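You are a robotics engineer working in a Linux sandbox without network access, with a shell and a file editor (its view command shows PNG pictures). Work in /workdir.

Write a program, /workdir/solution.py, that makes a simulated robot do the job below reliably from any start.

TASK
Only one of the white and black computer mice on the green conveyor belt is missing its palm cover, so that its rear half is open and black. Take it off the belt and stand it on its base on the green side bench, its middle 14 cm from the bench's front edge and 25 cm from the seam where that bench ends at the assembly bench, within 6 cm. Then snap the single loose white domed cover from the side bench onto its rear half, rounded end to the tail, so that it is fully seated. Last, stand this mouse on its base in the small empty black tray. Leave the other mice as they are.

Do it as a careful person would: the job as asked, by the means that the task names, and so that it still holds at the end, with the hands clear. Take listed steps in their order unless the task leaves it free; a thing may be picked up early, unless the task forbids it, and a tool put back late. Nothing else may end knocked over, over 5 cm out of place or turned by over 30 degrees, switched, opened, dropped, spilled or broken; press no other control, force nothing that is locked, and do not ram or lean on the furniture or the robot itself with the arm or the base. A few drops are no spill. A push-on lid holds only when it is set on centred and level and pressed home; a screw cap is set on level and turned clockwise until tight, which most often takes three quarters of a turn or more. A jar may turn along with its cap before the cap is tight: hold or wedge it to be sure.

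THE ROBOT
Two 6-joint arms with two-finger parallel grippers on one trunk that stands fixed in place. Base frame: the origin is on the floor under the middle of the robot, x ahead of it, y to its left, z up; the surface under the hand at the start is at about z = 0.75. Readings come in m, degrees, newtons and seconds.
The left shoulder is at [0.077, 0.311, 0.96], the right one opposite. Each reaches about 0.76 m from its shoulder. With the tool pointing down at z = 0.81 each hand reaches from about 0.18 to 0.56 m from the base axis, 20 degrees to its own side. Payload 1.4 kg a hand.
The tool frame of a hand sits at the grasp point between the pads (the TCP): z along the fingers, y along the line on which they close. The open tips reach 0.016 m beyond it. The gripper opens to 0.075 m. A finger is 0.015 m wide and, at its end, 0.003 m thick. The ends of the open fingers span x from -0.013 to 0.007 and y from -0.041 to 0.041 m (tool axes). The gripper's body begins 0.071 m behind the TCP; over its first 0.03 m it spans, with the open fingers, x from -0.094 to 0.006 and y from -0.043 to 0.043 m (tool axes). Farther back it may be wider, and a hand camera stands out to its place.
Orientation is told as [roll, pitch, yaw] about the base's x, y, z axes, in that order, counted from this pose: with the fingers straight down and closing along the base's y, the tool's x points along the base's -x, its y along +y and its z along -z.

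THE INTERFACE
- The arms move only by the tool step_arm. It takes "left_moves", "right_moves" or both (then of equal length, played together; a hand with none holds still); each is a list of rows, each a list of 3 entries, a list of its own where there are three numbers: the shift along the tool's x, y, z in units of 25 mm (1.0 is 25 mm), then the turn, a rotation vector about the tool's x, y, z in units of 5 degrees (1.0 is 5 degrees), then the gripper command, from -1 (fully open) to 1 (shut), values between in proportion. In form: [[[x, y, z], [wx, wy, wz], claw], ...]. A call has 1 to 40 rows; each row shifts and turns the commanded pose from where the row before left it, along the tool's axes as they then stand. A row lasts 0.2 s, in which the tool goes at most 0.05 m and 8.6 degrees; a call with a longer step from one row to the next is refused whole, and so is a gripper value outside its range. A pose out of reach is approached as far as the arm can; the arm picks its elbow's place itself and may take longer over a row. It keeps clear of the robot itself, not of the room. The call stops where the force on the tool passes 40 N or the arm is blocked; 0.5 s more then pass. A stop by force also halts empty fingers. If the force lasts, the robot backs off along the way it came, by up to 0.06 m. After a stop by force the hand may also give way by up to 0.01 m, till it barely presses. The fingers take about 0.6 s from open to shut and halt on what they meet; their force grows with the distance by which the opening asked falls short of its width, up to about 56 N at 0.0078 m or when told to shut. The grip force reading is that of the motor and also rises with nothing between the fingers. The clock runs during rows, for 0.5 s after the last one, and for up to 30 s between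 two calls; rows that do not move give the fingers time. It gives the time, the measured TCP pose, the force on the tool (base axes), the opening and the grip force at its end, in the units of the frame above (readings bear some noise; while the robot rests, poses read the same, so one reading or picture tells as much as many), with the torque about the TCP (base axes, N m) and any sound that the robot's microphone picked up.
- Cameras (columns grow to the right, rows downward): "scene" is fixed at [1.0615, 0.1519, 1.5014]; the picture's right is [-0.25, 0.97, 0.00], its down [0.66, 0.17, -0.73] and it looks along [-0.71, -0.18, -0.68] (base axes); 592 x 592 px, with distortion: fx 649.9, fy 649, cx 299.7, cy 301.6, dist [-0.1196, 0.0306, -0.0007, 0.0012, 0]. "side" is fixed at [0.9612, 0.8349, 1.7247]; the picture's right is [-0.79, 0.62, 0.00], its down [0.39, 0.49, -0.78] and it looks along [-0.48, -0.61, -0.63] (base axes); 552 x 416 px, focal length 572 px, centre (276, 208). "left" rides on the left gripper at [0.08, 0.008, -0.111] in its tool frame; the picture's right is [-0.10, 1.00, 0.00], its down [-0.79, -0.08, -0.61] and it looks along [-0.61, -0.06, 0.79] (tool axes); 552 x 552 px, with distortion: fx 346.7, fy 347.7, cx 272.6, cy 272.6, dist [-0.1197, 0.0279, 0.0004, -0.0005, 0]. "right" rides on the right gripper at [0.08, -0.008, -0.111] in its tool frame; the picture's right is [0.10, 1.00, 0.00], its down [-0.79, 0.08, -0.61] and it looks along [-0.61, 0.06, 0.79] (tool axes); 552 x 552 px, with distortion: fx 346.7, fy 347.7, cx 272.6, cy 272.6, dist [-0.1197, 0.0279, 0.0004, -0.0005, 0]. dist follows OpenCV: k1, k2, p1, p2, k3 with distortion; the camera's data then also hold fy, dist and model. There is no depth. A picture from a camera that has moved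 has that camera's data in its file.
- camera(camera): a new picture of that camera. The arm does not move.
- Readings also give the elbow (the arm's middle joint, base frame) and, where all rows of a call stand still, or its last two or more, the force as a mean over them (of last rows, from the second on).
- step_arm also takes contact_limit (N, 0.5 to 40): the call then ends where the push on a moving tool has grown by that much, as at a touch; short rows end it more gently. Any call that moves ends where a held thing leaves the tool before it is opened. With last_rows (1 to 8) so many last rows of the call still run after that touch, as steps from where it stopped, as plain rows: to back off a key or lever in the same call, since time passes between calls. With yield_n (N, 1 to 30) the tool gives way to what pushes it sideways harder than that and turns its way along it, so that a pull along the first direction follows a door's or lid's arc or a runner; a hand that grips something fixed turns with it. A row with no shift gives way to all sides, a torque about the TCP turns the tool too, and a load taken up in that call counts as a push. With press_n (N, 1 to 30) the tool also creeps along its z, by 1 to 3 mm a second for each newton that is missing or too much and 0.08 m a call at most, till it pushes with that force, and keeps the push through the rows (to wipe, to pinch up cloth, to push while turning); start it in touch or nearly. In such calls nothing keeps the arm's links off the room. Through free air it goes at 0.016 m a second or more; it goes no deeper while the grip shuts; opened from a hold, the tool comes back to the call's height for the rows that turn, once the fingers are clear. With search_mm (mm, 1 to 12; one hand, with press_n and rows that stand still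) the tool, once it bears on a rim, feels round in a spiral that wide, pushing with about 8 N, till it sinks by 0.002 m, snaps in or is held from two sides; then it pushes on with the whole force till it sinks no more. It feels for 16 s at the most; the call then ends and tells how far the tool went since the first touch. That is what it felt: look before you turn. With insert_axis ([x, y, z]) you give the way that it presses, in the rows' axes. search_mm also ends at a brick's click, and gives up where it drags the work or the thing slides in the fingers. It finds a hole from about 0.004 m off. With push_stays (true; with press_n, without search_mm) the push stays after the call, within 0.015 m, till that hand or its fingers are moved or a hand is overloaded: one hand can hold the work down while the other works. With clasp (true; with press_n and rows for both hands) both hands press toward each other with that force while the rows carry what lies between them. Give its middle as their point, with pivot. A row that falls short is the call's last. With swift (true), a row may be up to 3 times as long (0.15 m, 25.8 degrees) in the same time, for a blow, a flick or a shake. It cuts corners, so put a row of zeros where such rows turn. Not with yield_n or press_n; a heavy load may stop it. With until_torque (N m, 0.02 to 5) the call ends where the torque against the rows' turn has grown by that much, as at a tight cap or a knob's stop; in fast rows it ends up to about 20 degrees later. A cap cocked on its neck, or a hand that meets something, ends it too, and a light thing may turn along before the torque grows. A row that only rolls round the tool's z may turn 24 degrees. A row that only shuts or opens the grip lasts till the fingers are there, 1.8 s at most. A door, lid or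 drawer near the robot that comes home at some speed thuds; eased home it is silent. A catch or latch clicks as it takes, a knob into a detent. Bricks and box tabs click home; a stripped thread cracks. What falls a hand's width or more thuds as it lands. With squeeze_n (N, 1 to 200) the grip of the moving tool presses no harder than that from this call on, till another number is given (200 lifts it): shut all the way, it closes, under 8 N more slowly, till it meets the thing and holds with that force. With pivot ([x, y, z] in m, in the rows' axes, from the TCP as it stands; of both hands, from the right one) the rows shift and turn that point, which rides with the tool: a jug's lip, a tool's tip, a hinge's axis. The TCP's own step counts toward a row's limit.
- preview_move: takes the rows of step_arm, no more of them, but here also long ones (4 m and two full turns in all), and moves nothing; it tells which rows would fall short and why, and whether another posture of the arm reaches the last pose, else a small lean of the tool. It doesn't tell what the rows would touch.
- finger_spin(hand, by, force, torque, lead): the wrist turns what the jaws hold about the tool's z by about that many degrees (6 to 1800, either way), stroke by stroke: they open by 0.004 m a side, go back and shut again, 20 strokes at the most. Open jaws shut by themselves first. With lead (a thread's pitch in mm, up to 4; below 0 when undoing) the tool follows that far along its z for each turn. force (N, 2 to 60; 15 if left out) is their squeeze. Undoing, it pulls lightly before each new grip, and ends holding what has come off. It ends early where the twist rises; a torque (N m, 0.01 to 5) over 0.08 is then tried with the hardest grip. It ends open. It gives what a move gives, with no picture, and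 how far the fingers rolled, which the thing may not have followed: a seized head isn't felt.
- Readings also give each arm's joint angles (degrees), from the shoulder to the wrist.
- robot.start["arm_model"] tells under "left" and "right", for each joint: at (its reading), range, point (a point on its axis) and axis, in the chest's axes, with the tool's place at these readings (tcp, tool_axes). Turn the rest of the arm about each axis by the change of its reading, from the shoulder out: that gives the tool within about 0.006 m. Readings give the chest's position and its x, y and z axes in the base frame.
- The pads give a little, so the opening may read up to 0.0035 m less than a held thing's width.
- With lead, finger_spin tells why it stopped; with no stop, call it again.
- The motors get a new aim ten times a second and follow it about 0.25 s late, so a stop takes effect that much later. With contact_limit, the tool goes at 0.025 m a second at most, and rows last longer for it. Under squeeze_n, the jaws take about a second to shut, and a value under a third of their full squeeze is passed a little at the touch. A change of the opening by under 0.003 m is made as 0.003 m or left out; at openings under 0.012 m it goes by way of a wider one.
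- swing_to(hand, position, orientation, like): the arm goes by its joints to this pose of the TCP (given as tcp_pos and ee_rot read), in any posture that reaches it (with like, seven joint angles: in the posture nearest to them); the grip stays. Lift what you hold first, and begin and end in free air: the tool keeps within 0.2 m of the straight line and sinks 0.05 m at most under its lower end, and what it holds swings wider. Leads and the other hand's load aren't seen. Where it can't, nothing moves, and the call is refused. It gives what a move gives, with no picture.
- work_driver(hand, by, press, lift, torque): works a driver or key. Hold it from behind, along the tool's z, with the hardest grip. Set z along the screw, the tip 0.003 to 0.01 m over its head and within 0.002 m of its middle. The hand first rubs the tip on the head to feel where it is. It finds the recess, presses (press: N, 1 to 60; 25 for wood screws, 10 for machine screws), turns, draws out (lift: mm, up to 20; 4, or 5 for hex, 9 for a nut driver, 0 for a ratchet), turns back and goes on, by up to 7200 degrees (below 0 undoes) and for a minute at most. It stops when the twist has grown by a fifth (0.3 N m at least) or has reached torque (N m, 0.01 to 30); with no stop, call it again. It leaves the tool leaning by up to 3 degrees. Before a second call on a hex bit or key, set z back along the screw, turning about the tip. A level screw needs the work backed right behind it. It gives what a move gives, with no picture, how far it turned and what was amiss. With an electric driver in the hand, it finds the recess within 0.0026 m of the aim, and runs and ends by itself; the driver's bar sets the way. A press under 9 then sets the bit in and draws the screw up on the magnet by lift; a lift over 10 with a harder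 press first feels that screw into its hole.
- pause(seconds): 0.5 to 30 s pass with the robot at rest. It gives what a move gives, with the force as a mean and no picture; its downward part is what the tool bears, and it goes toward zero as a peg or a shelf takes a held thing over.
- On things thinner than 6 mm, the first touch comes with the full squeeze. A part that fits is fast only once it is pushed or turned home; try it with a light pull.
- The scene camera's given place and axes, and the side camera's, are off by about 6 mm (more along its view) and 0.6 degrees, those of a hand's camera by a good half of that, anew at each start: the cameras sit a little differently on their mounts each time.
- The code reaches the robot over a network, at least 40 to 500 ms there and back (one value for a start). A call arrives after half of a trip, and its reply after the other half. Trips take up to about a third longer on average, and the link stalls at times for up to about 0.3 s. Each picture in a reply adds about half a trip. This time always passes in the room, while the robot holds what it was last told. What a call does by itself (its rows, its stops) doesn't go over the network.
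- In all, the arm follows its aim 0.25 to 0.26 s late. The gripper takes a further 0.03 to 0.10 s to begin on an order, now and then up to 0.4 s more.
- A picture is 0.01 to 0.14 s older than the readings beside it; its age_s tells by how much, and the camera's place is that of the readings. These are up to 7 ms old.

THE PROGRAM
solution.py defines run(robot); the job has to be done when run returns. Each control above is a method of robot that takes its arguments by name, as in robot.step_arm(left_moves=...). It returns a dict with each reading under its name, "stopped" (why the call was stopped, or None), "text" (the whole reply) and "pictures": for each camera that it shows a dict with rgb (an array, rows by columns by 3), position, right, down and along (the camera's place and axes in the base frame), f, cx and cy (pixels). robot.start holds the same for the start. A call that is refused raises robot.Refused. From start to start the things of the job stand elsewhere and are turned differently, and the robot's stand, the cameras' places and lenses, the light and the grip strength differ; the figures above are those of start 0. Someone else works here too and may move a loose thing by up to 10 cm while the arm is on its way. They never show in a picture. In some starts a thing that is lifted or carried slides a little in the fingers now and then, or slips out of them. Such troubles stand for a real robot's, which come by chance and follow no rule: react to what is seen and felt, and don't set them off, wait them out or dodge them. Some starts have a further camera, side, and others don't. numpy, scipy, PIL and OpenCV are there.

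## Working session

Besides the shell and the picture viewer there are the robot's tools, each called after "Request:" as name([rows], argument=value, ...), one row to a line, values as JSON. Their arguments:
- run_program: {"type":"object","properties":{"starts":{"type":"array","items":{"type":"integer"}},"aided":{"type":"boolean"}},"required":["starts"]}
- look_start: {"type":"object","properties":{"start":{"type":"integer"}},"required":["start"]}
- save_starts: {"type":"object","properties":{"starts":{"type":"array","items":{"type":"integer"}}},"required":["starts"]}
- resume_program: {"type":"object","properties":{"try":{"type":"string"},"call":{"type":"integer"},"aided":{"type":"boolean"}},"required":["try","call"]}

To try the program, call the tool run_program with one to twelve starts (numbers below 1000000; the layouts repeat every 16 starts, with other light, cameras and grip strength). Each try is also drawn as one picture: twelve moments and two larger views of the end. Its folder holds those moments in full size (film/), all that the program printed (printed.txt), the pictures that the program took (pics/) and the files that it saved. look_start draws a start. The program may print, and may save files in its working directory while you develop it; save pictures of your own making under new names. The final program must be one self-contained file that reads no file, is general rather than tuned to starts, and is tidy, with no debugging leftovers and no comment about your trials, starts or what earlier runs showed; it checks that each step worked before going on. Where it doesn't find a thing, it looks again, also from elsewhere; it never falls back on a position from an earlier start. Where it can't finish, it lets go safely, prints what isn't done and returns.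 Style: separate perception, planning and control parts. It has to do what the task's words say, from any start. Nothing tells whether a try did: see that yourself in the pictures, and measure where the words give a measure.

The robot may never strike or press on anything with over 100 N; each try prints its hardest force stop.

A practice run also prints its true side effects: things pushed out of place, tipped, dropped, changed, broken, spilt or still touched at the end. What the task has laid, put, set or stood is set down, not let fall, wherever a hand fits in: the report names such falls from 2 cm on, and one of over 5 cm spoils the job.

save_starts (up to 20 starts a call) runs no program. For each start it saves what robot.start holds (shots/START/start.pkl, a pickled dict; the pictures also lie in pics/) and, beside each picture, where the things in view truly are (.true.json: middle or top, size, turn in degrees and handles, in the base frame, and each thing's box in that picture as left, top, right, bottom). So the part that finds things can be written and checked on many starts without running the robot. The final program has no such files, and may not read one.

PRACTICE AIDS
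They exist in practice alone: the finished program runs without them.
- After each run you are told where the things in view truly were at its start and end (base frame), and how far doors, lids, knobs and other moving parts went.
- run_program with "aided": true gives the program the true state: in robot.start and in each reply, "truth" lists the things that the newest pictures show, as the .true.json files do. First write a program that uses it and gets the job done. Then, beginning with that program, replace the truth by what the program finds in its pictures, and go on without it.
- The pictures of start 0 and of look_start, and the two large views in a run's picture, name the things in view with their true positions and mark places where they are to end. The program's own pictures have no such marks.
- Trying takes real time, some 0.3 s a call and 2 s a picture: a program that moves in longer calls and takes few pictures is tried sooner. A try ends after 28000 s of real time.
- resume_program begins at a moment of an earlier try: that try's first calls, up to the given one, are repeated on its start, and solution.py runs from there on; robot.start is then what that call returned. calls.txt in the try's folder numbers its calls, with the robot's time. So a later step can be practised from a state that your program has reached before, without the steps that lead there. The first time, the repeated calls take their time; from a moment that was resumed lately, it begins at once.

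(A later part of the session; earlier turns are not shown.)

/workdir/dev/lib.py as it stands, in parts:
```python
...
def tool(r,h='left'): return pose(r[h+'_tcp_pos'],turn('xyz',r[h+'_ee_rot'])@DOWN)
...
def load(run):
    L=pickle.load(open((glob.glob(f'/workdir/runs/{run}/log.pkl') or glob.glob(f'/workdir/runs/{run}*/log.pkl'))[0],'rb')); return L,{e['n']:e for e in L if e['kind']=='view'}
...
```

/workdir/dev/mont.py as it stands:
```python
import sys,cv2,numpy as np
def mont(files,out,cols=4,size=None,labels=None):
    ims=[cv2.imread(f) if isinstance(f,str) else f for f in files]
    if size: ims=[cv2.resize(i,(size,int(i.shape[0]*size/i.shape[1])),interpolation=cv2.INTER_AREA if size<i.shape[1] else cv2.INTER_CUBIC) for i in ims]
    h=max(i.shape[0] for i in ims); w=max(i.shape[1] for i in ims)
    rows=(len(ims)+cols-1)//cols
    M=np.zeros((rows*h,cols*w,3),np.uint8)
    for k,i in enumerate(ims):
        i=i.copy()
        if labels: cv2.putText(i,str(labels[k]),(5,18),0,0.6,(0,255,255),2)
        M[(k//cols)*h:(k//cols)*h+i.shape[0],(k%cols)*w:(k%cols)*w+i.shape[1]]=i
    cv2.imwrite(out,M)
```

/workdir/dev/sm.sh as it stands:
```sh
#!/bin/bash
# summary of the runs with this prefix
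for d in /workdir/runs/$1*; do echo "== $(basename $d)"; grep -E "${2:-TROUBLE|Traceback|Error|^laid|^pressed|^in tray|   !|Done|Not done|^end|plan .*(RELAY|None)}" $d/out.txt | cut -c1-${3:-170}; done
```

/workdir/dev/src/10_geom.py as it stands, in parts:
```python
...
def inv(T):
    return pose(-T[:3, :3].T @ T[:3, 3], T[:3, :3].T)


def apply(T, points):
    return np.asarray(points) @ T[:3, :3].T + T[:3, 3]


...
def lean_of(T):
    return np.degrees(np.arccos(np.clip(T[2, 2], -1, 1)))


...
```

```bash
cd /workdir/dev && ls ../runs | tail -14; for s in 0 15 2; do echo == $s; awk '/lay_cover/{p=1} /stand_in_tray/{p=0} p' ../runs/017_start$s/out.txt | head -48 | cut -c1-190; done
```

```text
012_start4
012_start6
013_start1
013_start4
015_start1
016_start1
017_start0
017_start10
017_start14
017_start15
017_start2
017_start5
017_start6
017_start8
== 0
# 39 t=92 lay_cover
  plan 39 cover (354 -73 749 h-4 l0) right y24 h89 t0 -> (328 106 766 h149 l10) z53  room 58
    ? 44 cover 0.14 ['(341 -61 745 h1 l1)'] 1.7s
    ? 44 open mouse 0.045 ['(352 100 756 h150 l1)'] 0.3s
  plan 44 cover (341 -61 745 h1 l1) right y24 h89 t0 -> (319 118 769 h150 l7) z53  room 60
      . 47 cover ['0.98/118', '0.98/118'] [ 1.8  1.2  2.2  0.2 -0.4 -0.2]
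      . 49 cover ['0.95/134', '0.95/134'] [ 0.6 -0.7 -0.1 -0.   0.2 -0.2]
      . 51 cover ['0.94/142', '0.94/142'] [ 0.2 -0.5  0.4  0.2 -0.2  0.3]
      . 53 cover ['0.95/106', '0.95/106', '0.95/106'] [ 0.1  0.2  0.2 -0.  -0.   0.1]
      . 55 cover ['0.92/106', '0.93/105', '0.92/106'] [-0.   0.1  0.1 -0.1  0.  -0.3]
      . 57 cover ['0.95/111', '0.95/110', '0.51/107'] [-0.3 -0.4 -1.2  1.6 -0.2 -0. ]
      . 57 open mouse ['0.09/212', '0.91/201'] [ 5.8 -3.  -3.   0.6 -0.4  0.2]
      . 59 cover ['0.95/110', '0.95/109', '0.95/111'] [ 0.  -0.2 -0.3  0.   0.   0. ]
      . 59 open mouse ['0.91/220', '0.91/220'] [ 0.7 -0.8  0.5 -0.2  0.2 -0.1]
      . 61 cover ['0.95/112', '0.95/112', '0.95/110'] [-0.1  0.3  0.3 -0.   0.  -0. ]
      . 61 open mouse ['0.90/223', '0.89/224'] [-0.6  0.3 -0.7  0.2  0.   0.1]
      . 63 cover ['0.94/109', '0.95/110', '0.95/110'] [0.  0.1 0.1 0.  0.  0. ]
      . 63 open mouse ['0.87/230', '0.86/231'] [-0.3 -1.9 -0.6 -0.3  0.  -0.1]
      . 65 cover ['0.93/110', '0.93/110', '0.94/110'] [-0.1 -0.2 -0.2 -0.   0.  -0.1]
      . 65 open mouse ['0.86/246', '0.85/246'] [-0.5  0.2 -0.3 -0.6  0.2  0.3]
      . 68 cover ['0.97/109', '0.97/109', '0.97/111'] [-0.1  0.1 -0.  -0.1  0.   0.2]
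      . 68 open mouse ['0.84/203', '0.85/202'] [ 0.4  0.3  0.7 -0.2 -0.  -0.1]
      . 73 cover ['0.97/113', '0.97/113'] [ 0.2  0.9 -1.8 -2.7 -1.   0.6]
      . 73 open mouse ['0.91/185', '0.91/184'] [ 0.7  1.4  0.5  0.3  0.1 -0.2]
laid [-2.3  1.5 -2.4 -3.  -0.7  1. ]
# 73 t=148 press_cover
      . 80 mouse ['0.85/236', '0.85/236'] [-1.3 -0.1 -2.   0.1  2.6  1. ]
      . 82 mouse ['0.78/241', '0.79/241'] [-1.1  1.  -1.4  0.3  0.2  0.1]
      . 88 mouse ['0.86/228', '0.86/228'] [-0.6  0.8 -0.8  0.5  1.2  0.3]
      . 91 mouse ['0.86/233', '0.86/234'] [-0.9 -0.4 -0.7  0.  -0.1 -0. ]
   ! 92 step_arm ['stopped in row 10 (right hand): the arm was blocked (hand on something outside); the commanded pose is now the measured one']
      . 102 mouse ['0.81/237', '0.80/238'] [ 0.1 -2.5  1.1 -0.1 -0.1 -0.2]
      . 104 mouse ['0.78/239', '0.78/239'] [ 0.3 -0.3  0.6 -0.3 -0.1  0. ]
      . 107 mouse ['0.75/244', '0.75/244'] [ 0.   1.2 -1.  -0.1 -0.   0.1]
   ! 108 step_arm ['stopped in row 10 (right hand): the arm was blocked (hand on something outside); the commanded pose is now the measured one']
      . 113 mouse ['0.75/242', '0.74/242'] [ 0.8  2.   1.2  2.1 -0.8 -0.7]
      . 116 mouse ['0.77/229', '0.78/228'] [ 0.4 -2.2  1.   0.1 -0.3 -0.3]
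      . 122 mouse ['0.76/240', '0.76/240'] [ 0.7  0.2 -0.3 -0.5 -0.3  0.1]
   ! 123 step_arm ['stopped in row 10 (right hand): the arm was blocked (hand on something outside); the commanded pose is now the measured one']
      . 129 mouse ['0.74/239', '0.74/239'] [-0.7  2.  -0.8  0.7  0.1  0.2]
      . 129 cover ['0.98/135', '0.99/135'] [-2.8  6.5 -6.4 -0.9 -8.6  2.9]
      . 129 open mouse ['0.84/153', '0.83/169'] [ 0.3 -1.1 -0.1 -1.8 -0.6 -0. ]
pressed [-3.1  7.2 -4.7  1.  -8.1  2.9]
# 129 t=223 press_cover
      . 141 mouse ['0.70/237', '0.69/238'] [-0.   1.4  1.2  3.   1.1  0. ]
      . 143 mouse ['0.73/230', '0.73/230'] [-0.5 -1.9 -0.4 -0.5 -0.3 -0.2]
      . 147 mouse ['0.70/242', '0.70/241'] [ 0.5 -0.2  0.1 -0.5 -0.2  0. ]
      . 152 mouse ['0.67/232', '0.67/232'] [-0.6  2.3 -0.2  1.1  1.   0.7]
== 15
# 67 t=154 lay_cover
  plan 67 cover (348 -22 749 h1 l0) left y24 h89 t0 -> (378 104 773 h-52 l6) z53  room 48
    ? 70 cover 0.14 ['(340 -40 748 h-1 l2)'] 1.8s
    ? 70 open mouse 0.045 ['(354 122 748 h-53 l3)'] 0.2s
  plan 70 cover (340 -40 748 h-1 l2) left y24 h89 t0 -> (376 92 762 h-53 l4) z53  room 51
      . 74 cover ['0.98/123', '0.98/124'] [-1.6 -1.1  3.   0.  -0.6  0.1]
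      . 77 cover ['0.96/137', '0.96/137'] [-1.9 -0.8  1.1  0.1 -0.2 -0. ]
      . 80 cover ['0.94/144', '0.94/144'] [-0.2 -0.3 -0.1  0.1  0.   0.3]
      . 82 cover ['0.95/110', '0.95/110', '0.77/111'] [ 1.2  0.3  0.6 -0.   0.5  0.1]
      . 84 cover ['0.92/109', '0.92/109', '0.90/108'] [-0.   0.1  0.1 -0.1 -0.  -0.1]
      . 86 cover ['0.57/109', '0.61/109', '0.52/109'] [-0.   0.  -0.1 -0.1  0.  -0.2]
      . 86 open mouse ['0.10/202', '0.91/190'] [-7.7 -6.7  3.6  0.2  1.4  0.1]
      . 88 cover ['0.57/110', '0.56/109', '0.56/109'] [-0.  -0.2 -0.3  0.1  0.  -0.7]
      . 88 open mouse ['0.92/201', '0.92/201'] [ 1.8 -0.5 -1.1 -0.4 -0.1 -0.3]
      . 90 cover ['0.59/111', '0.60/111', '0.63/111'] [ 0.  -0.  -0.   0.  -0.   0.5]
      . 90 open mouse ['0.90/204', '0.90/204'] [ 0.9 -0.4 -0.3  0.1 -0.1 -0.1]
      . 92 cover ['0.64/110', '0.67/111', '0.62/109'] [-0.1 -0.1 -0.1  0.  -0.   0. ]
      . 92 open mouse ['0.87/211', '0.86/211'] [ 0.2 -0.7 -0.9 -0.8  0.1  0.1]
      . 98 cover ['0.70/110', '0.44/117', '0.69/110'] [ 0.   0.2  0.2 -0.1 -0.   0.2]
      . 98 open mouse ['0.86/224', '0.87/224'] [ 0.   0.  -0.3 -0.3  0.1  0.1]
      . 104 cover ['0.65/109', '0.65/110', '0.03/109'] [ 0.   5.4 -5.5 -2.8  0.4  0.6]
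      . 104 open mouse ['0.86/228', '0.86/228'] [-0.2  0.2 -1.2  0.1 -0.1  0.1]
      . 110 cover ['0.68/108', '0.65/109', '0.06/109'] [-0.1 -2.9  2.8  2.1 -0.3 -0.6]
      . 110 open mouse ['0.82/185', '0.82/185'] [-1.1 -0.7  2.8  0.4  0.2  0.1]
      . 116 cover ['0.71/111', '0.70/110', '0.71/110'] [-0.   0.1  0.1 -0.   0.   0.2]
      . 116 open mouse ['0.88/197', '0.87/197'] [ 1.5 -0.1 -0.9 -0.4 -0.1 -0.6]
      . 121 cover ['0.97/115', '0.97/115'] [-2.8  1.  -0.7 -3.  -0.8  0.1]
      . 121 open mouse ['0.94/169', '0.92/169'] [-1.8  0.9  0.7 -0.4  0.2 -0.4]
laid [-2.1  1.5 -1.7 -2.5 -1.   1.1]
# 121 t=235 press_cover
      . 125 mouse ['0.87/218', '0.86/218'] [-0.4  0.2 -3.4  0.4  2.9  0.9]
      . 127 mouse ['0.81/224', '0.81/224'] [-0.2  1.   0.4  0.4  0.1  0.1]
      . 129 mouse ['0.81/228', '0.81/228'] [ 0.3 -0.8 -1.   0.1 -0.2  0.1]
      . 134 mouse ['0.82/222', '0.82/222'] [-0.6  0.7  1.   0.1  0.1 -0.1]
      . 136 mouse ['0.79/229', '0.79/229'] [-0.3 -0.8 -0.8  0.  -0.2  0.2]
      . 142 mouse ['0.86/223', '0.86/222'] [-1.2  0.   1.1  0.1  0.   0.1]
      . 145 mouse ['0.80/234', '0.80/234'] [ 0.6 -0.8 -0.2  0.  -0.1 -0.1]
      . 150 mouse ['0.81/225', '0.81/225'] [ 1.   1.2  0.1 -0.8  0.2 -0.1]
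      . 152 mouse ['0.80/228', '0.80/228'] [ 0.8 -0.9 -0.8  0.1 -0.  -0. ]
      . 158 mouse ['0.82/252', '0.82/252'] [-1.4 -1.2  0.3 -0.4 -0.2  0.1]
      . 158 cover ['0.95/129', '0.95/129'] [-0.3 -0.1  0.3 -2.9 -2.8 -0.5]
      . 158 open mouse ['0.89/169', '0.90/168'] [ 1.7 -0.9  2.  -0.4 -2.7 -0.9]
pressed [-2.1  0.9 -1.3 -2.5 -0.3  0.9]
# 158 t=295 press_cover
      . 162 mouse ['0.85/220', '0.86/222'] [-1.7  1.5 -1.5  0.4  2.8  0.8]
      . 164 mouse ['0.79/231', '0.79/231'] [ 1.4  0.2 -0.8  0.3  0.  -0.1]
      . 170 mouse ['0.82/216', '0.83/217'] [-0.6  0.3  0.2 -0.   0.1  0. ]
      . 172 mouse ['0.79/226', '0.79/226'] [-1.1 -0.9 -0.7  0.1 -0.2  0.3]
== 2
# 35 t=91 lay_cover
  plan 35 cover (329 -17 749 h0 l0) left y24 h89 t0 -> (307 111 764 h-135 l9) z53  room 50
    ? 39 cover 0.14 ['(342 -27 745 h3 l0)'] 2.1s
    ? 39 open mouse 0.045 ['(320 134 750 h-135 l1)'] 0.3s
  plan 39 cover (342 -27 745 h3 l0) left y24 h89 t0 -> (292 108 762 h-135 l8) z53  room 49
      . 43 cover ['0.98/118', '0.98/118'] [ 1.5 -1.7  1.8 -0.1 -1.   0. ]
      . 45 cover ['0.95/133', '0.93/133'] [-1.3 -1.3  0.3 -0.1 -0.3 -0.3]
      . 47 cover ['0.91/140', '0.91/140'] [-0.  -0.5  0.4 -0.1 -0.4  0.4]
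      . 49 cover ['0.96/105', '0.95/106', '0.66/105'] [ 1.7 -0.4  0.4 -0.1  0.2  0.5]
      . 51 cover ['0.92/107', '0.93/106', '0.92/106'] [-0.1  0.  -0.  -0.   0.  -0.2]
      . 53 cover ['0.93/106', '0.93/106', '0.73/104'] [ 1.5  0.3  0.4  0.1 -0.1 -0.8]
      . 53 open mouse ['0.41/258', '0.54/227'] None
    ? 53 open mouse 0.14 ['(327 147 752 h-135 l0)'] 2.3s
      . 55 cover ['0.82/106', '0.82/106', '0.80/106'] [ 0.1 -0.1  0.   0.1 -0.   0.6]
      . 55 open mouse ['0.93/217', '0.93/217'] [-2.8  1.4  0.2  0.   0.7 -0.2]
      . 57 cover ['0.81/106', '0.81/106', '0.82/105'] [-0.1 -0.1 -0.2  0.   0.   0.1]
      . 57 open mouse ['0.93/229', '0.93/229'] [ 0.5  0.4 -0.9  0.2  0.1 -0. ]
      . 59 cover ['0.82/109', '0.79/107', '0.80/105'] [-0.1  0.2  0.3 -0.  -0.   0.1]
      . 59 open mouse ['0.88/242', '0.88/242'] [ 0.3 -0.7 -0.4 -0.4  0.3  0.3]
      . 61 cover ['0.79/107', '0.78/107', '0.78/107'] [ 0.  -0.   0.   0.  -0.   0.2]
      . 61 open mouse ['0.90/230', '0.90/231'] [ 0.   0.6 -0.1 -0.1 -0.1 -0. ]
      . 64 cover ['0.78/106', '0.78/106', '0.78/106'] [-0.1 -0.1 -0.2 -0.   0.  -0.1]
      . 64 open mouse ['0.91/211', '0.90/212'] [-0.1 -0.4  0.3  0.2  0.2  0. ]
      . 69 cover ['0.98/113', '0.99/112'] [-1.9  1.2 -1.7 -0.8 -0.6  0.2]
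      . 69 open mouse ['0.95/187', '0.95/187'] [-1.6  0.5  0.9  0.3  0.1  0.7]
laid [ 0.9  3.2 -2.7 -1.  -0.5 -0.4]
# 69 t=148 press_cover
      . 73 mouse ['0.86/245', '0.86/245'] [ 1.3  0.8 -0.1  0.3 -0.6 -0.3]
      . 76 mouse ['0.85/255', '0.85/255'] [ 0.7 -0.4 -0.5 -0.  -0.1  0.1]
   ! 77 step_arm ['heard: snap']
      . 82 mouse ['0.84/227', '0.84/227'] [ 1.2 -1.6 -1.  -0.5 -0.   0.1]
      . 82 cover ['1.00/130', '1.00/130'] [ 0.2  2.8 -2.6 -1.  -0.2 -0.1]
      . 82 open mouse ['0.89/146', '0.88/146'] [-0.7 -0.1  0.1 -0.1  1.1  0.6]
pressed [ 1.1  2.9 -2.6 -0.9 -1.2 -0.9]
```

```bash
cd /workdir/dev && ./sm.sh 017 'plan|click|^laid|^pressed|^in tray' 150
```

```text
== 017_start0
  plan 4 open mouse (595 169 750 h153 l0) left y23 h-89 t16 -> (360 87 750 h149 l0) z22  room 30
  plan 7 open mouse (588 173 757 h154 l2) left y23 h-89 t16 -> (360 87 750 h149 l0) z22  room 40
  plan 39 cover (354 -73 749 h-4 l0) right y24 h89 t0 -> (328 106 766 h149 l10) z53  room 58
  plan 44 cover (341 -61 745 h1 l1) right y24 h89 t0 -> (319 118 769 h150 l7) z53  room 60
laid [-2.3  1.5 -2.4 -3.  -0.7  1. ]
pressed [-3.1  7.2 -4.7  1.  -8.1  2.9]
pressed [-0.1 -3.3  5.4  4.4 -2.2  0.7]
pressed [-4.7  4.9 -5.7  8.  -2.7  1.3]
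pressed [-1.6  1.7 -2.2  6.7 -2.8  0.8]
pressed [ 0.3  0.3  5.6 11.1 -2.6 -0.9]
== 017_start10
  plan 4 open mouse (695 188 750 h-3 l0) left y-36 h89 t36 -> (392 185 750 h0 l0) z22  room 37
  plan 7 open mouse (692 187 751 h-4 l1) left y-36 h89 t36 -> (392 185 750 h0 l0) z22  room 35
   ! 37 step_arm ['heard: click, click']
  plan 42 cover (376 22 749 h0 l0) left y24 h89 t0 -> (432 185 759 h0 l9) z53  room 50
  plan 46 cover (392 30 745 h-1 l1) left y24 h89 t0 -> (434 182 765 h0 l8) z53  room 49
laid [ 0.9  3.5 -1.7 -0.1 -0.2 -1. ]
pressed [ 0.7  3.6 -2.9 -0.3 -0.5 -0.9]
  plan 88 mouse (392 186 751 h0 l2) left y32 h89 t36 -> (421 -158 744 h-71 l1) z22  room 42
  plan 92 mouse (390 185 750 h0 l1) left y32 h89 t36 -> (421 -158 744 h-71 l1) z22  room 41
  plan 139 mouse (378 24 750 h-74 l0) right y35 h-89 t0 -> (401 -290 753 h-94 l0) z33  room 37
  plan 142 mouse (395 28 752 h-71 l1) right y35 h-89 t0 -> (401 -290 753 h-94 l0) z33  room 31
in tray [ -1.4   0.1   6.2  -0.6  -1.4 179.6]
== 017_start14
  plan 3 open mouse (712 159 750 h-29 l0) left y-36 h89 t36 -> (348 94 750 h-30 l0) z22  room 10
  plan 6 open mouse (716 152 760 h-29 l1) left y-34 h89 t42 -> (348 94 750 h-7 l0) z22  room 32
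  plan 30 open mouse (368 101 749 h-9 l0) left y20 h89 t0 -> (348 94 750 h-7 l0) z22  room 43
  plan 33 open mouse (362 92 751 h-9 l1) left y20 h89 t0 -> (348 94 750 h-7 l0) z22  room 43
  plan 59 cover (341 -78 750 h0 l1) left y24 h89 t0 -> (386 86 763 h-7 l8) z53  room 42
  plan 63 cover (338 -79 744 h0 l1) left y24 h89 t0 -> (382 81 759 h-7 l8) z53  room 43
laid [ 0.9  3.6 -1.7 -0.2 -0.7  0. ]
pressed [ 0.5  3.5 -3.3 -0.7 -0.6 -0.1]
  plan 111 mouse (349 91 750 h-7 l1) right y20 h89 t8 -> (382 -282 753 h9 l0) z33  room 25
  plan 116 mouse (346 110 758 h-11 l2) right y20 h89 t8 -> (382 -282 753 h9 l0) z33  room 29
in tray [ 2.8 -1.6 10.1  1.   0.1 -7.8]
== 017_start15
  plan 4 open mouse (650 185 750 h-40 l0) left y36 h89 t42 -> (351 133 750 h-53 l0) z22  room 22
  plan 7 open mouse (652 183 762 h-42 l3) left y36 h89 t42 -> (351 133 750 h-53 l0) z22  room 33
  plan 23 open mouse (650 185 750 h-40 l0) left y36 h89 t42 -> (351 133 750 h-53 l0) z22  room 22
  plan 26 open mouse (655 185 761 h-42 l3) left y36 h89 t42 -> (351 133 750 h-53 l0) z22  room 31
  plan 67 cover (348 -22 749 h1 l0) left y24 h89 t0 -> (378 104 773 h-52 l6) z53  room 48
  plan 70 cover (340 -40 748 h-1 l2) left y24 h89 t0 -> (376 92 762 h-53 l4) z53  room 51
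laid [-2.1  1.5 -1.7 -2.5 -1.   1.1]
pressed [-2.1  0.9 -1.3 -2.5 -0.3  0.9]
pressed [-1.5  0.4 -0.7 -2.7 -1.2  0.6]
pressed [-2.1  0.8 -1.3 -2.6 -0.2  1.1]
pressed [-2.2  0.8 -1.5 -2.7 -0.5  1.1]
pressed [-2.2  1.  -1.5 -2.6 -0.4  1.2]
== 017_start2
  plan 3 open mouse (597 213 750 h-149 l0) left y23 h-89 t16 -> (333 141 750 h-135 l0) z22  room 25
  plan 6 open mouse (611 210 758 h-146 l2) left y20 h-89 t24 -> (333 141 750 h-135 l0) z22  room 38
  plan 35 cover (329 -17 749 h0 l0) left y24 h89 t0 -> (307 111 764 h-135 l9) z53  room 50
  plan 39 cover (342 -27 745 h3 l0) left y24 h89 t0 -> (292 108 762 h-135 l8) z53  room 49
laid [ 0.9  3.2 -2.7 -1.  -0.5 -0.4]
pressed [ 1.1  2.9 -2.6 -0.9 -1.2 -0.9]
  plan 82 mouse (328 146 750 h-134 l2) right y28 h-89 t8 -> (257 -299 753 h-103 l0) z33  room 29
  plan 87 mouse (330 129 746 h-138 l3) right y28 h-89 t8 -> (257 -299 753 h-103 l0) z43  room 30
in tray [ -1.8   4.4   9.8  -1.    1.1 179.6]
== 017_start5
  plan 3 open mouse (630 136 750 h-64 l0) left y36 h89 t42 -> (341 93 750 h-44 l0) z22  room 10
  plan 9 open mouse (630 136 750 h-64 l0) left y36 h89 t42 -> (341 93 750 h-44 l0) z22  room 10
  plan 15 open mouse (630 136 750 h-64 l0) left y36 h89 t42 -> (341 93 750 h-44 l0) z22  room 10
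  plan 18 open mouse (640 131 757 h-61 l0) left y-36 h89 t36 -> (341 93 750 h-44 l0) z22  room 28
   ! 31 step_arm ['heard: click, click']
   ! 39 step_arm ['heard: click']
   ! 41 step_arm ['heard: click']
  plan 45 cover (335 -65 749 h0 l0) left y24 h89 t0 -> (367 64 772 h-44 l6) z53  room 43
  plan 48 cover (343 -82 749 h3 l1) left y24 h89 t0 -> (359 57 767 h-44 l5) z53  room 41
laid [ 1.   3.1 -1.6 -0.2 -0.3 -0.3]
pressed [ 0.7  3.4 -2.6 -0.3 -0.3 -0.2]
  plan 92 mouse (338 89 751 h-43 l1) right y20 h89 t0 -> (346 -352 753 h-69 l0) z33  room 26
  plan 98 mouse (328 122 757 h-42 l5) right y20 h89 t0 -> (346 -352 753 h-69 l0) z33  room 27
in tray [   2.1    0.3    7.7   -0.1   -2.5 -172.6]
== 017_start6
  plan 3 open mouse (688 193 750 h166 l0) left y20 h-89 t36 -> (382 136 750 h-127 l0) z22  room 31
  plan 6 open mouse (698 193 762 h167 l2) left y20 h-89 t36 -> (382 136 750 h-127 l0) z22  room 32
  plan 42 open mouse (380 135 750 h-129 l0) left y20 h89 t0 -> (382 136 750 h-127 l0) z22  room 26
  plan 45 open mouse (392 133 752 h-128 l2) left y20 h89 t0 -> (382 136 750 h-127 l0) z22  room 26
  plan 71 cover (383 -22 749 h0 l0) left y24 h89 t0 -> (358 104 764 h-127 l8) z53  room 44
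  plan 75 cover (392 -32 744 h0 l1) left y24 h89 t0 -> (354 97 761 h-127 l8) z53  room 45
laid [ 0.3  2.9 -3.1 -1.2  0.2  0.1]
pressed [ 1.1  2.7 -2.5 -0.9 -1.1 -0.4]
  plan 126 mouse (381 132 750 h-127 l3) right y23 h-89 t16 -> (415 -239 755 h-173 l2) z33  room 39
  plan 131 mouse (373 135 748 h-123 l2) right y23 h-89 t16 -> (415 -239 755 h-173 l2) z43  room 37
  plan 174 mouse (335 -55 750 h-170 l0) right y35 h-89 t0 -> (406 -225 753 h178 l0) z33  room 50
  plan 177 mouse (333 -55 749 h-165 l3) right y35 h-89 t0 -> (406 -225 753 h178 l0) z43  room 47
in tray [  -3.9   -0.9    9.9    0.5    1.8 -180. ]
== 017_start8
  plan 4 open mouse (695 187 750 h-26 l0) left y-36 h89 t36 -> (347 95 750 h-22 l0) z22  room 32
  plan 7 open mouse (688 178 747 h-26 l2) left y-36 h89 t36 -> (347 95 750 h-22 l0) z22  room 27
   ! 33 step_arm ['heard: click']
   ! 34 step_arm ['heard: click']
  plan 38 cover (344 -63 749 h0 l0) left y24 h89 t0 -> (382 81 754 h-22 l11) z53  room 42
  plan 42 cover (339 -63 744 h0 l2) left y24 h89 t0 -> (379 82 764 h-22 l10) z53  room 38
laid [ 0.4  3.5 -2.3 -0.2 -0.3 -0.1]
pressed [ 0.4  3.8 -2.8 -0.1 -0.3 -0.2]
  plan 86 mouse (345 96 753 h-22 l3) right y20 h89 t8 -> (365 -363 753 h-70 l0) z33  room 27
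  plan 91 mouse (343 112 759 h-23 l3) right y20 h89 t0 -> (365 -363 753 h-70 l0) z33  room 29
in tray [   2.4    0.7    7.1    0.6   -0.5 -172.5]
```

```bash
cd /workdir/dev && cat fit2.py | head -80; cat zoom.py
```

```text
from fitmodel import *
from mont import mont
np.set_printoptions(precision=2,suppress=True,linewidth=200)
P,C,Tm=pickle.load(open('model1.pkl','rb'))
L=pickle.load(open('../runs/003_start1/log.pkl','rb'))[1:];S=pickle.load(open('q3.pkl','rb'))
V=[View(r['cam']) for r in L]; M={h:cv2.dilate(finger_mask(L,h),np.ones((15,15))) for h in('left','right')}
for v,r in zip(V,L): v.hidden=M[r['hand']].copy()
Tc=[pose(p,R) for p,R in zip(S['P'],S['R'])]
P=dict(shell=P['shell'],
 base=[[12,-62,12.8],[20,-59.7,12.8],[26.8,-54.4,12],[30.5,-30,14],[32.3,-10,14.7],[32.6,21.7,11.4],[32.2,33.6,9.5],[27.9,45.4,8],[20.7,55,6.6],[11.8,61.1,5.5],[3.6,63.1,5.2]],
 foot=[[13.8,-61.4],[19.8,-58.3],[25.6,-51.9],[27.9,-36.1],[31.7,11],[32.2,20.3],[31.3,33],[27,44.4],[20.4,54.4],[11.9,61.2],[2.2,63.6]],
 speed=[[1.1,-18.3,31.6],[4.6,-14,31.8],[4.3,-1.1,34.4],[1,1.9,35.7]],slot=[[4.4,-52.3,20.8],[4.4,-42,24]],
 cover=np.array(C['cover'])[:,[0,1,3,4]]*[1,.98,.98,1]-[.5,0,1.5,0],deck=[13.3,0.158])
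def allparts(P):
    b=np.array(P['base']); f=np.array(P['foot']); c=np.array(P['cover'])
    sl=Part(mirror(P['slot']),'slot',('wheel',)); sl.open[[1,3]]=True
    t=np.c_[c[:,:2],P['deck'][0]-P['deck'][1]*(c[:,0]-14),c[:,2:]]
    return dict(shell=Part(loft(P['shell']),'white',('strip','wheel'),-1),
      base=Part(mirror(np.r_[b,np.c_[f,0*f[:,0]]]),'dark',('shell','strip','arch','hump','cover')),
      strip=Part([[28,-55.6,14.8],[26.4,-50,21],[31,-47,12],[32.5,-45,20.4],[33.4,-19,17],[30,-33,24.5],[33.5,4,20],[31,4.5,26]]),
      speed=Part(mirror(P['speed']),'yellow',('wheel',)),slot=sl,
      wheel=Part(mirror([[3,-46,24],[3,-41,30.5],[3,-34,33],[3,-28,32],[3,-24,29]])),
      arch=Part(loft([[4.5,31.5,14,36,3],[13,32.5,14,37.5,2.6]],2,13)),
      hump=Part(mirror([[24,14,14],[12,14,31],[12,30,27],[12,44,20],[22,40,10],[13,50,9],[9,55,12]])),
      cover=Part(loft(t),'white',('shell','arch'),0))
class Multi(dict): pass
import fitmodel
fe=fitmodel.find_edges
def fe2(v,sh,T,reach):
    k=fe2.kind(v,T)
    s={n:p for n,p in sh.items() if n!='cover'} if k==0 else {n:p for n,p in sh.items() if n!='hump'} if k==1 else {'cover':sh['cover']}
    return fe(v,s,T,reach)
G=Tm@inv(flat_pose(.527,.21,.753,-153))
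To=[Tm,G@flat_pose(.551,.35,.753,-90),G@flat_pose(.538,.037,.753,-105),
    pose([.29,-.02,.753])@flat_pose(0,0,0,-90)@pose([0,-.0175,0],turn('x',9))@pose([0,-.014,-.015])@delta(np.array([-1.3,.8,2.7,.6,-1.5,3]))]
def kind(v,T):
    W=v.Tc@T; k=int(np.argmin([np.linalg.norm(W[:3,3]-t[:3,3]) for t in To])); return [0,1,1,2][k]
fe2.kind=kind; fitmodel.find_edges=fe2
for v,t in zip(V,Tc): v.Tc=t
which=[(n,0) for n in range(40)]+[(n,3) for n in range(40,83)]
for k in (1,2):
    for n in range(40):
        Q=apply(inv(Tc[n])@To[k],[[0,0,.02],[0,.05,.02],[0,-.05,.02]])
        if Q[:,2].min()>.08 and V[n].shows(V[n].pixels(Q)).sum()>=2: which.append((n,k))
print(len(which))
sig=pack(dict(shell=np.ones((6,5))*[1,1,1,1,.3],base=np.ones((11,3))*.7,foot=np.ones((11,2))*.7,speed=np.ones((4,3))*.7,slot=np.ones((2,3)),cover=np.ones((7,4))*[1.5,1.5,2,.3],deck=[2,.02]))
# per-view freedom: small for the mouse views, larger in depth for the cover views
P2,o,c=fit(allparts,P,sig,V,Tc,To,which,[8,7,6,5,4,4,3,3,2,2,2,2],vs=(.15,1.0))
print(o); print(c[:40].std(0),c[40:].mean(0),c[40:].std(0))
for k,v in P2.items(): print(k,np.round(v,3 if k=='deck' else 1).tolist())
T=[t@delta(d) for t,d in zip(To,o)]
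for k in (1,2): print(inv(T[0])@T[k][:,3],rotvec(inv(T[0])@T[k]))
print((inv(flat_pose(.527,.21,.753,-153))@flat_pose(.551,.35,.753,-90))[:,3],(inv(flat_pose(.527,.21,.753,-153))@flat_pose(.538,.037,.753,-105))[:,3])
sh=allparts(P2); ims=[]
for n,k in [w for w in which if w[1] in(1,2)][::3][:12]:
    Tn=inv(Tc[n])@To[k]@delta(c[n])@delta(o[k]); ims.append(draw(V[n],sh,Tn,fe2(V[n],sh,Tn,3),z=2,crop=100))
mont(ims,'m1.png',4)
pickle.dump(P2,open('model2.pkl','wb'))
np.set_printoptions(precision=4)
n=unit(np.cross(T[1][:3,3]-T[0][:3,3],T[2][:3,3]-T[0][:3,3]))
for k in range(3): print('normal in mouse',k,np.degrees(T[k][:3,:3].T@n))
print('dist',np.linalg.norm(T[1][:3,3]-T[2][:3,3]),np.hypot(.013,.313))
X=S['X']; Xm=apply(inv(T[0]),X); s=(abs(Xm[:,2])<.006)&(np.linalg.norm(Xm[:,:2],axis=1)<.2)&(X[:,0]>.43)
print(np.round(Xm[s]*1000,1).tolist())
print('=====')
B=pose([0,0,.002],turn('x',1.15)); To=[t@inv(B) for t in T]
up=lambda a,iy,iz:[np.add.at(a,(slice(None),j),0.02*a[:,iy]+2) for j in iz]
P3={k:np.array(v) for k,v in P2.items()}
P3['foot']=np.c_[P3['foot'],np.zeros(11)]
up(P3['shell'],0,[2,3]);up(P3['base'],1,[2]);up(P3['foot'],1,[2]);up(P3['speed'],1,[2]);up(P3['slot'],1,[2]);up(P3['cover'],0,[2])
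P3['cover'][1]=[22,33.5,38.9,2.55];P3['cover'][2]=[34,32.7,37.3,2.55]; P3['shell'][1]=[-60.3,17.5,15.5,19.7,3.2];P3['shell'][2]=[-56,24,15.6,21.5,3.4]
P3['deck']=np.array([15.7,.15]); P3['wheel']=np.zeros(1)
ap=allparts
def all3(P):
    Q=dict(P);Q['foot']=P['foot'][:,:2]; s=ap(Q)
    s['base'].points=mirror(np.r_[P['base'],P['foot']])*MM
    for k in('strip','wheel','arch','hump'): s[k].points=apply(B,s[k].points)
    return s
sig=pack(dict(shell=np.ones((6,5))*[.6,1,1,1,.3],base=np.ones((11,3))*.7,foot=np.ones((11,3))*.5,speed=np.ones((4,3))*.7,slot=np.ones((2,3)),cover=np.ones((7,4))*[.5,1.5,2,.15],deck=[2,.004],wheel=[1]))
sig_o=[.05,.05,2,3,1,.1]
from lib import *
run=sys.argv[1]; L,V=load(run); kind=sys.argv[3]; ims=[]; ns=[int(a) for a in sys.argv[2].split(',')]
opt=eval('dict(%s)'%(sys.argv[4] if len(sys.argv)>4 else '')); half=opt.get('half',95); z=opt.get('z',2.7)
for n in ns:
    e=[e for e in L if e['kind']=='track' and e['n']==n and e['what']==kind][-1]; v=toview(V[n]); v.hidden=np.unpackbits(e['hidden'])[:v.hidden.size].reshape(v.hidden.shape)
    T=inv(v.T)@(e['T'] if e['T'] is not None else e['guess']); c=v.pixels(apply(T,[0,0,.015])); o=np.clip(c.astype(int)-half,0,v.size-2*half)
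    im=(255*(v.rgb[o[1]:o[1]+2*half,o[0]:o[0]+2*half,::-1]/255)**.8).astype(np.uint8); im=cv2.resize(im,None,fx=z,fy=z,interpolation=cv2.INTER_CUBIC)
    for r in find_edges(v,SHAPES[kind],T,4,5):
        for p,f,s in zip((v.pixels(apply(T,r['points']))-o+.5)*z-.5,(r['found']-o+.5)*z-.5,r['strength']):
            cv2.circle(im,(int(round(p[0])),int(round(p[1]))),1,(0,0,255),-1)
            if s>.1: cv2.circle(im,(int(round(f[0])),int(round(f[1]))),1,(0,255,255),-1)
    ims.append(im)
mont(ims,'m1.png',opt.get('cols',3),None,ns)
```

```bash
cd /workdir/dev && cat > t9.py <<'E'
from lib import *
for run in ('017_start5','017_start8','017_start10','017_start14'):
    L,V=load(run); print(run); last=None; state=0
    for e in L:
        if e['kind']=='call' and e['name']=='step_arm':
            r=e['reply']; T=tool(r,'left')
            if r['left_finger_gap']<.07 and state==0: state=1
            if state==1:
                print('  ',e['n'],'pos',(T[:3,3]*1000).round(0),'gap %.1f'%(r['left_finger_gap']*1000),'F',r['left_wrist_force'],'grip',r['left_grip_force'],'CLICK'*r['text'].count('click'))
                if r['left_finger_gap']>.07: state=2
        if e['kind']=='track' and state==1 and e['T'] is not None:
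            H=inv(e['T'])@V[e['n']]['tool']; print('       ',e['n'],'tip in mouse',(apply(H,[0,0,.016])*1000).round(1),'tilt %.1f'%np.degrees(np.arccos(-H[2,2])),'lean %.1f'%lean_of(e['T']))
E
python t9.py | cut -c1-130
```

```text
017_start5
   29 pos [614. 167. 778.] gap 60.5 F [-13.7, 2.1, 1.9] grip 17.8 
        30 tip in mouse [  1.6 -34.    7.7] tilt 36.5 lean 0.3
   31 pos [610. 168. 790.] gap 60.5 F [-0.9, 0.0, -2.9] grip 17.5 CLICKCLICK
   32 pos [613. 168. 798.] gap 60.5 F [1.5, -1.0, -2.5] grip 17.7 
        33 tip in mouse [  1.3 -33.8   7.8] tilt 36.3 lean 0.2
   34 pos [307. 124. 793.] gap 60.2 F [3.6, -0.9, -2.3] grip 17.8 
        35 tip in mouse [  1.2 -33.8   7.7] tilt 36.3 lean 0.3
   36 pos [305. 126. 788.] gap 60.2 F [0.0, 0.1, 1.8] grip 17.7 
   37 pos [305. 126. 783.] gap 60.2 F [0.0, 0.6, 0.7] grip 17.6 
   38 pos [306. 126. 780.] gap 60.2 F [-0.1, 0.2, 1.5] grip 18.0 
   39 pos [306. 124. 778.] gap 60.5 F [-2.0, 2.3, 6.4] grip 17.3 CLICK
   40 pos [306. 124. 777.] gap 60.5 F [-3.8, 3.7, 12.5] grip 17.9 
   41 pos [307. 124. 776.] gap 60.5 F [-6.6, 5.3, 18.5] grip 17.4 CLICK
   42 pos [307. 124. 777.] gap 60.5 F [1.3, -0.9, 1.0] grip 17.3 
   43 pos [307. 124. 777.] gap 75.1 F [0.5, -0.7, 1.1] grip 0.1 
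017_start8
   17 pos [652. 199. 768.] gap 60.0 F [-1.1, 0.8, 1.8] grip 19.5 
        18 tip in mouse [  0.3 -36.1   5.1] tilt 36.3 lean 2.8
   19 pos [648. 200. 779.] gap 60.0 F [1.1, -0.2, -2.7] grip 19.6 
   20 pos [649. 199. 782.] gap 60.0 F [-5.7, 0.7, -2.8] grip 19.9 
   21 pos [649. 200. 784.] gap 60.0 F [-0.6, -0.9, -2.3] grip 19.6 
   22 pos [653. 198. 791.] gap 60.0 F [6.4, -1.2, -2.8] grip 19.6 
        23 tip in mouse [  0.4 -36.1   4.7] tilt 36.4 lean 2.7
   24 pos [308. 112. 793.] gap 60.0 F [3.2, -1.9, -1.8] grip 18.9 
        25 tip in mouse [ -0.  -36.2   4.3] tilt 36.6 lean 2.8
   26 pos [306. 114. 787.] gap 60.0 F [0.6, 0.5, 0.8] grip 19.4 
   27 pos [306. 113. 784.] gap 60.0 F [-0.6, 0.4, 2.2] grip 19.6 
   28 pos [305. 114. 780.] gap 60.0 F [-0.5, 0.3, 1.6] grip 20.0 
   29 pos [305. 114. 776.] gap 60.0 F [-1.1, -0.7, 1.1] grip 19.7 
   30 pos [305. 113. 772.] gap 60.0 F [0.2, 0.8, 1.5] grip 19.5 
   31 pos [306. 114. 768.] gap 60.0 F [0.2, -0.6, 1.1] grip 19.6 
   32 pos [306. 113. 764.] gap 60.0 F [0.3, 0.1, 2.4] grip 19.5 
   33 pos [306. 113. 763.] gap 60.0 F [-1.9, 1.4, 7.1] grip 19.3 CLICK
   34 pos [307. 113. 763.] gap 60.0 F [-6.3, 3.1, 13.3] grip 19.7 CLICK
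   35 pos [307. 113. 763.] gap 60.0 F [0.1, 0.0, 1.0] grip 19.6 
   36 pos [306. 113. 763.] gap 75.0 F [-1.1, -0.6, -0.4] grip 0.1 
017_start10
   20 pos [651. 192. 775.] gap 60.5 F [1.0, -0.7, -0.4] grip 18.6 
        21 tip in mouse [ -0.3 -33.8   8.9] tilt 36.7 lean 1.5
   22 pos [645. 192. 784.] gap 60.5 F [0.8, 0.3, -3.2] grip 18.6 
   23 pos [649. 192. 791.] gap 60.5 F [1.3, -0.9, -2.4] grip 18.6 
   24 pos [648. 192. 791.] gap 60.5 F [5.7, -1.3, -2.0] grip 17.9 
   25 pos [649. 192. 793.] gap 60.5 F [7.5, -1.1, -2.5] grip 18.2 
   26 pos [649. 191. 794.] gap 60.5 F [-3.0, 1.4, -2.9] grip 19.1 
        27 tip in mouse [ -0.  -34.    8.7] tilt 36.8 lean 2.0
   28 pos [350. 185. 797.] gap 60.5 F [2.7, -0.9, -2.3] grip 17.9 
        29 tip in mouse [  0.  -33.9   8.8] tilt 36.8 lean 1.5
   30 pos [349. 186. 792.] gap 60.5 F [-0.3, -0.1, 0.7] grip 18.6 
   31 pos [349. 186. 788.] gap 60.5 F [-1.6, -0.1, 0.1] grip 18.3 
   32 pos [349. 185. 785.] gap 60.5 F [0.0, -0.8, 1.5] grip 19.0 
   33 pos [349. 185. 781.] gap 60.5 F [0.5, -0.2, 1.4] grip 17.7 
   34 pos [349. 185. 777.] gap 60.5 F [1.1, -0.2, 1.7] grip 18.4 
   35 pos [349. 185. 772.] gap 60.5 F [-0.1, -2.0, 0.9] grip 18.7 
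   36 pos [350. 185. 770.] gap 60.5 F [-1.4, 0.0, 4.0] grip 18.2 
   37 pos [350. 185. 769.] gap 60.5 F [-3.0, 0.7, 7.5] grip 18.4 CLICKCLICK
   38 pos [350. 185. 768.] gap 60.5 F [-5.7, 1.3, 14.1] grip 18.6 
   39 pos [350. 185. 769.] gap 60.5 F [-1.3, 0.7, 3.3] grip 17.8 
   40 pos [350. 185. 769.] gap 74.9 F [0.0, -0.3, 0.6] grip 0.1 
017_start14
   16 pos [674. 175. 776.] gap 60.3 F [-0.1, -1.4, 1.5] grip 19.7 
        17 tip in mouse [  0.2 -32.8   5. ] tilt 42.4 lean 1.0
   18 pos [669. 177. 783.] gap 60.3 F [2.6, -0.5, -4.7] grip 19.8 
   19 pos [671. 175. 788.] gap 60.3 F [-1.3, -0.1, -3.6] grip 20.4 
   20 pos [672. 177. 791.] gap 60.3 F [9.9, -1.0, -3.4] grip 20.8 
   21 pos [675. 174. 797.] gap 60.3 F [14.6, -2.0, -2.9] grip 19.9 
        22 tip in mouse [  0.  -32.8   5.1] tilt 42.4 lean 0.8
   23 pos [320. 102. 790.] gap 60.3 F [2.3, -3.4, -0.6] grip 20.4 
   24 pos [320. 101. 829.] gap 60.3 F [1.1, 0.8, -3.6] grip 20.4 
   25 pos [318. 102. 832.] gap 60.3 F [1.9, -2.6, -0.6] grip 19.7 
   26 pos [318. 102. 832.] gap 60.3 F [1.2, -2.0, -0.6] grip 20.1 
   27 pos [319. 102. 832.] gap 75.0 F [1.6, -1.2, -0.8] grip 0.0 
```

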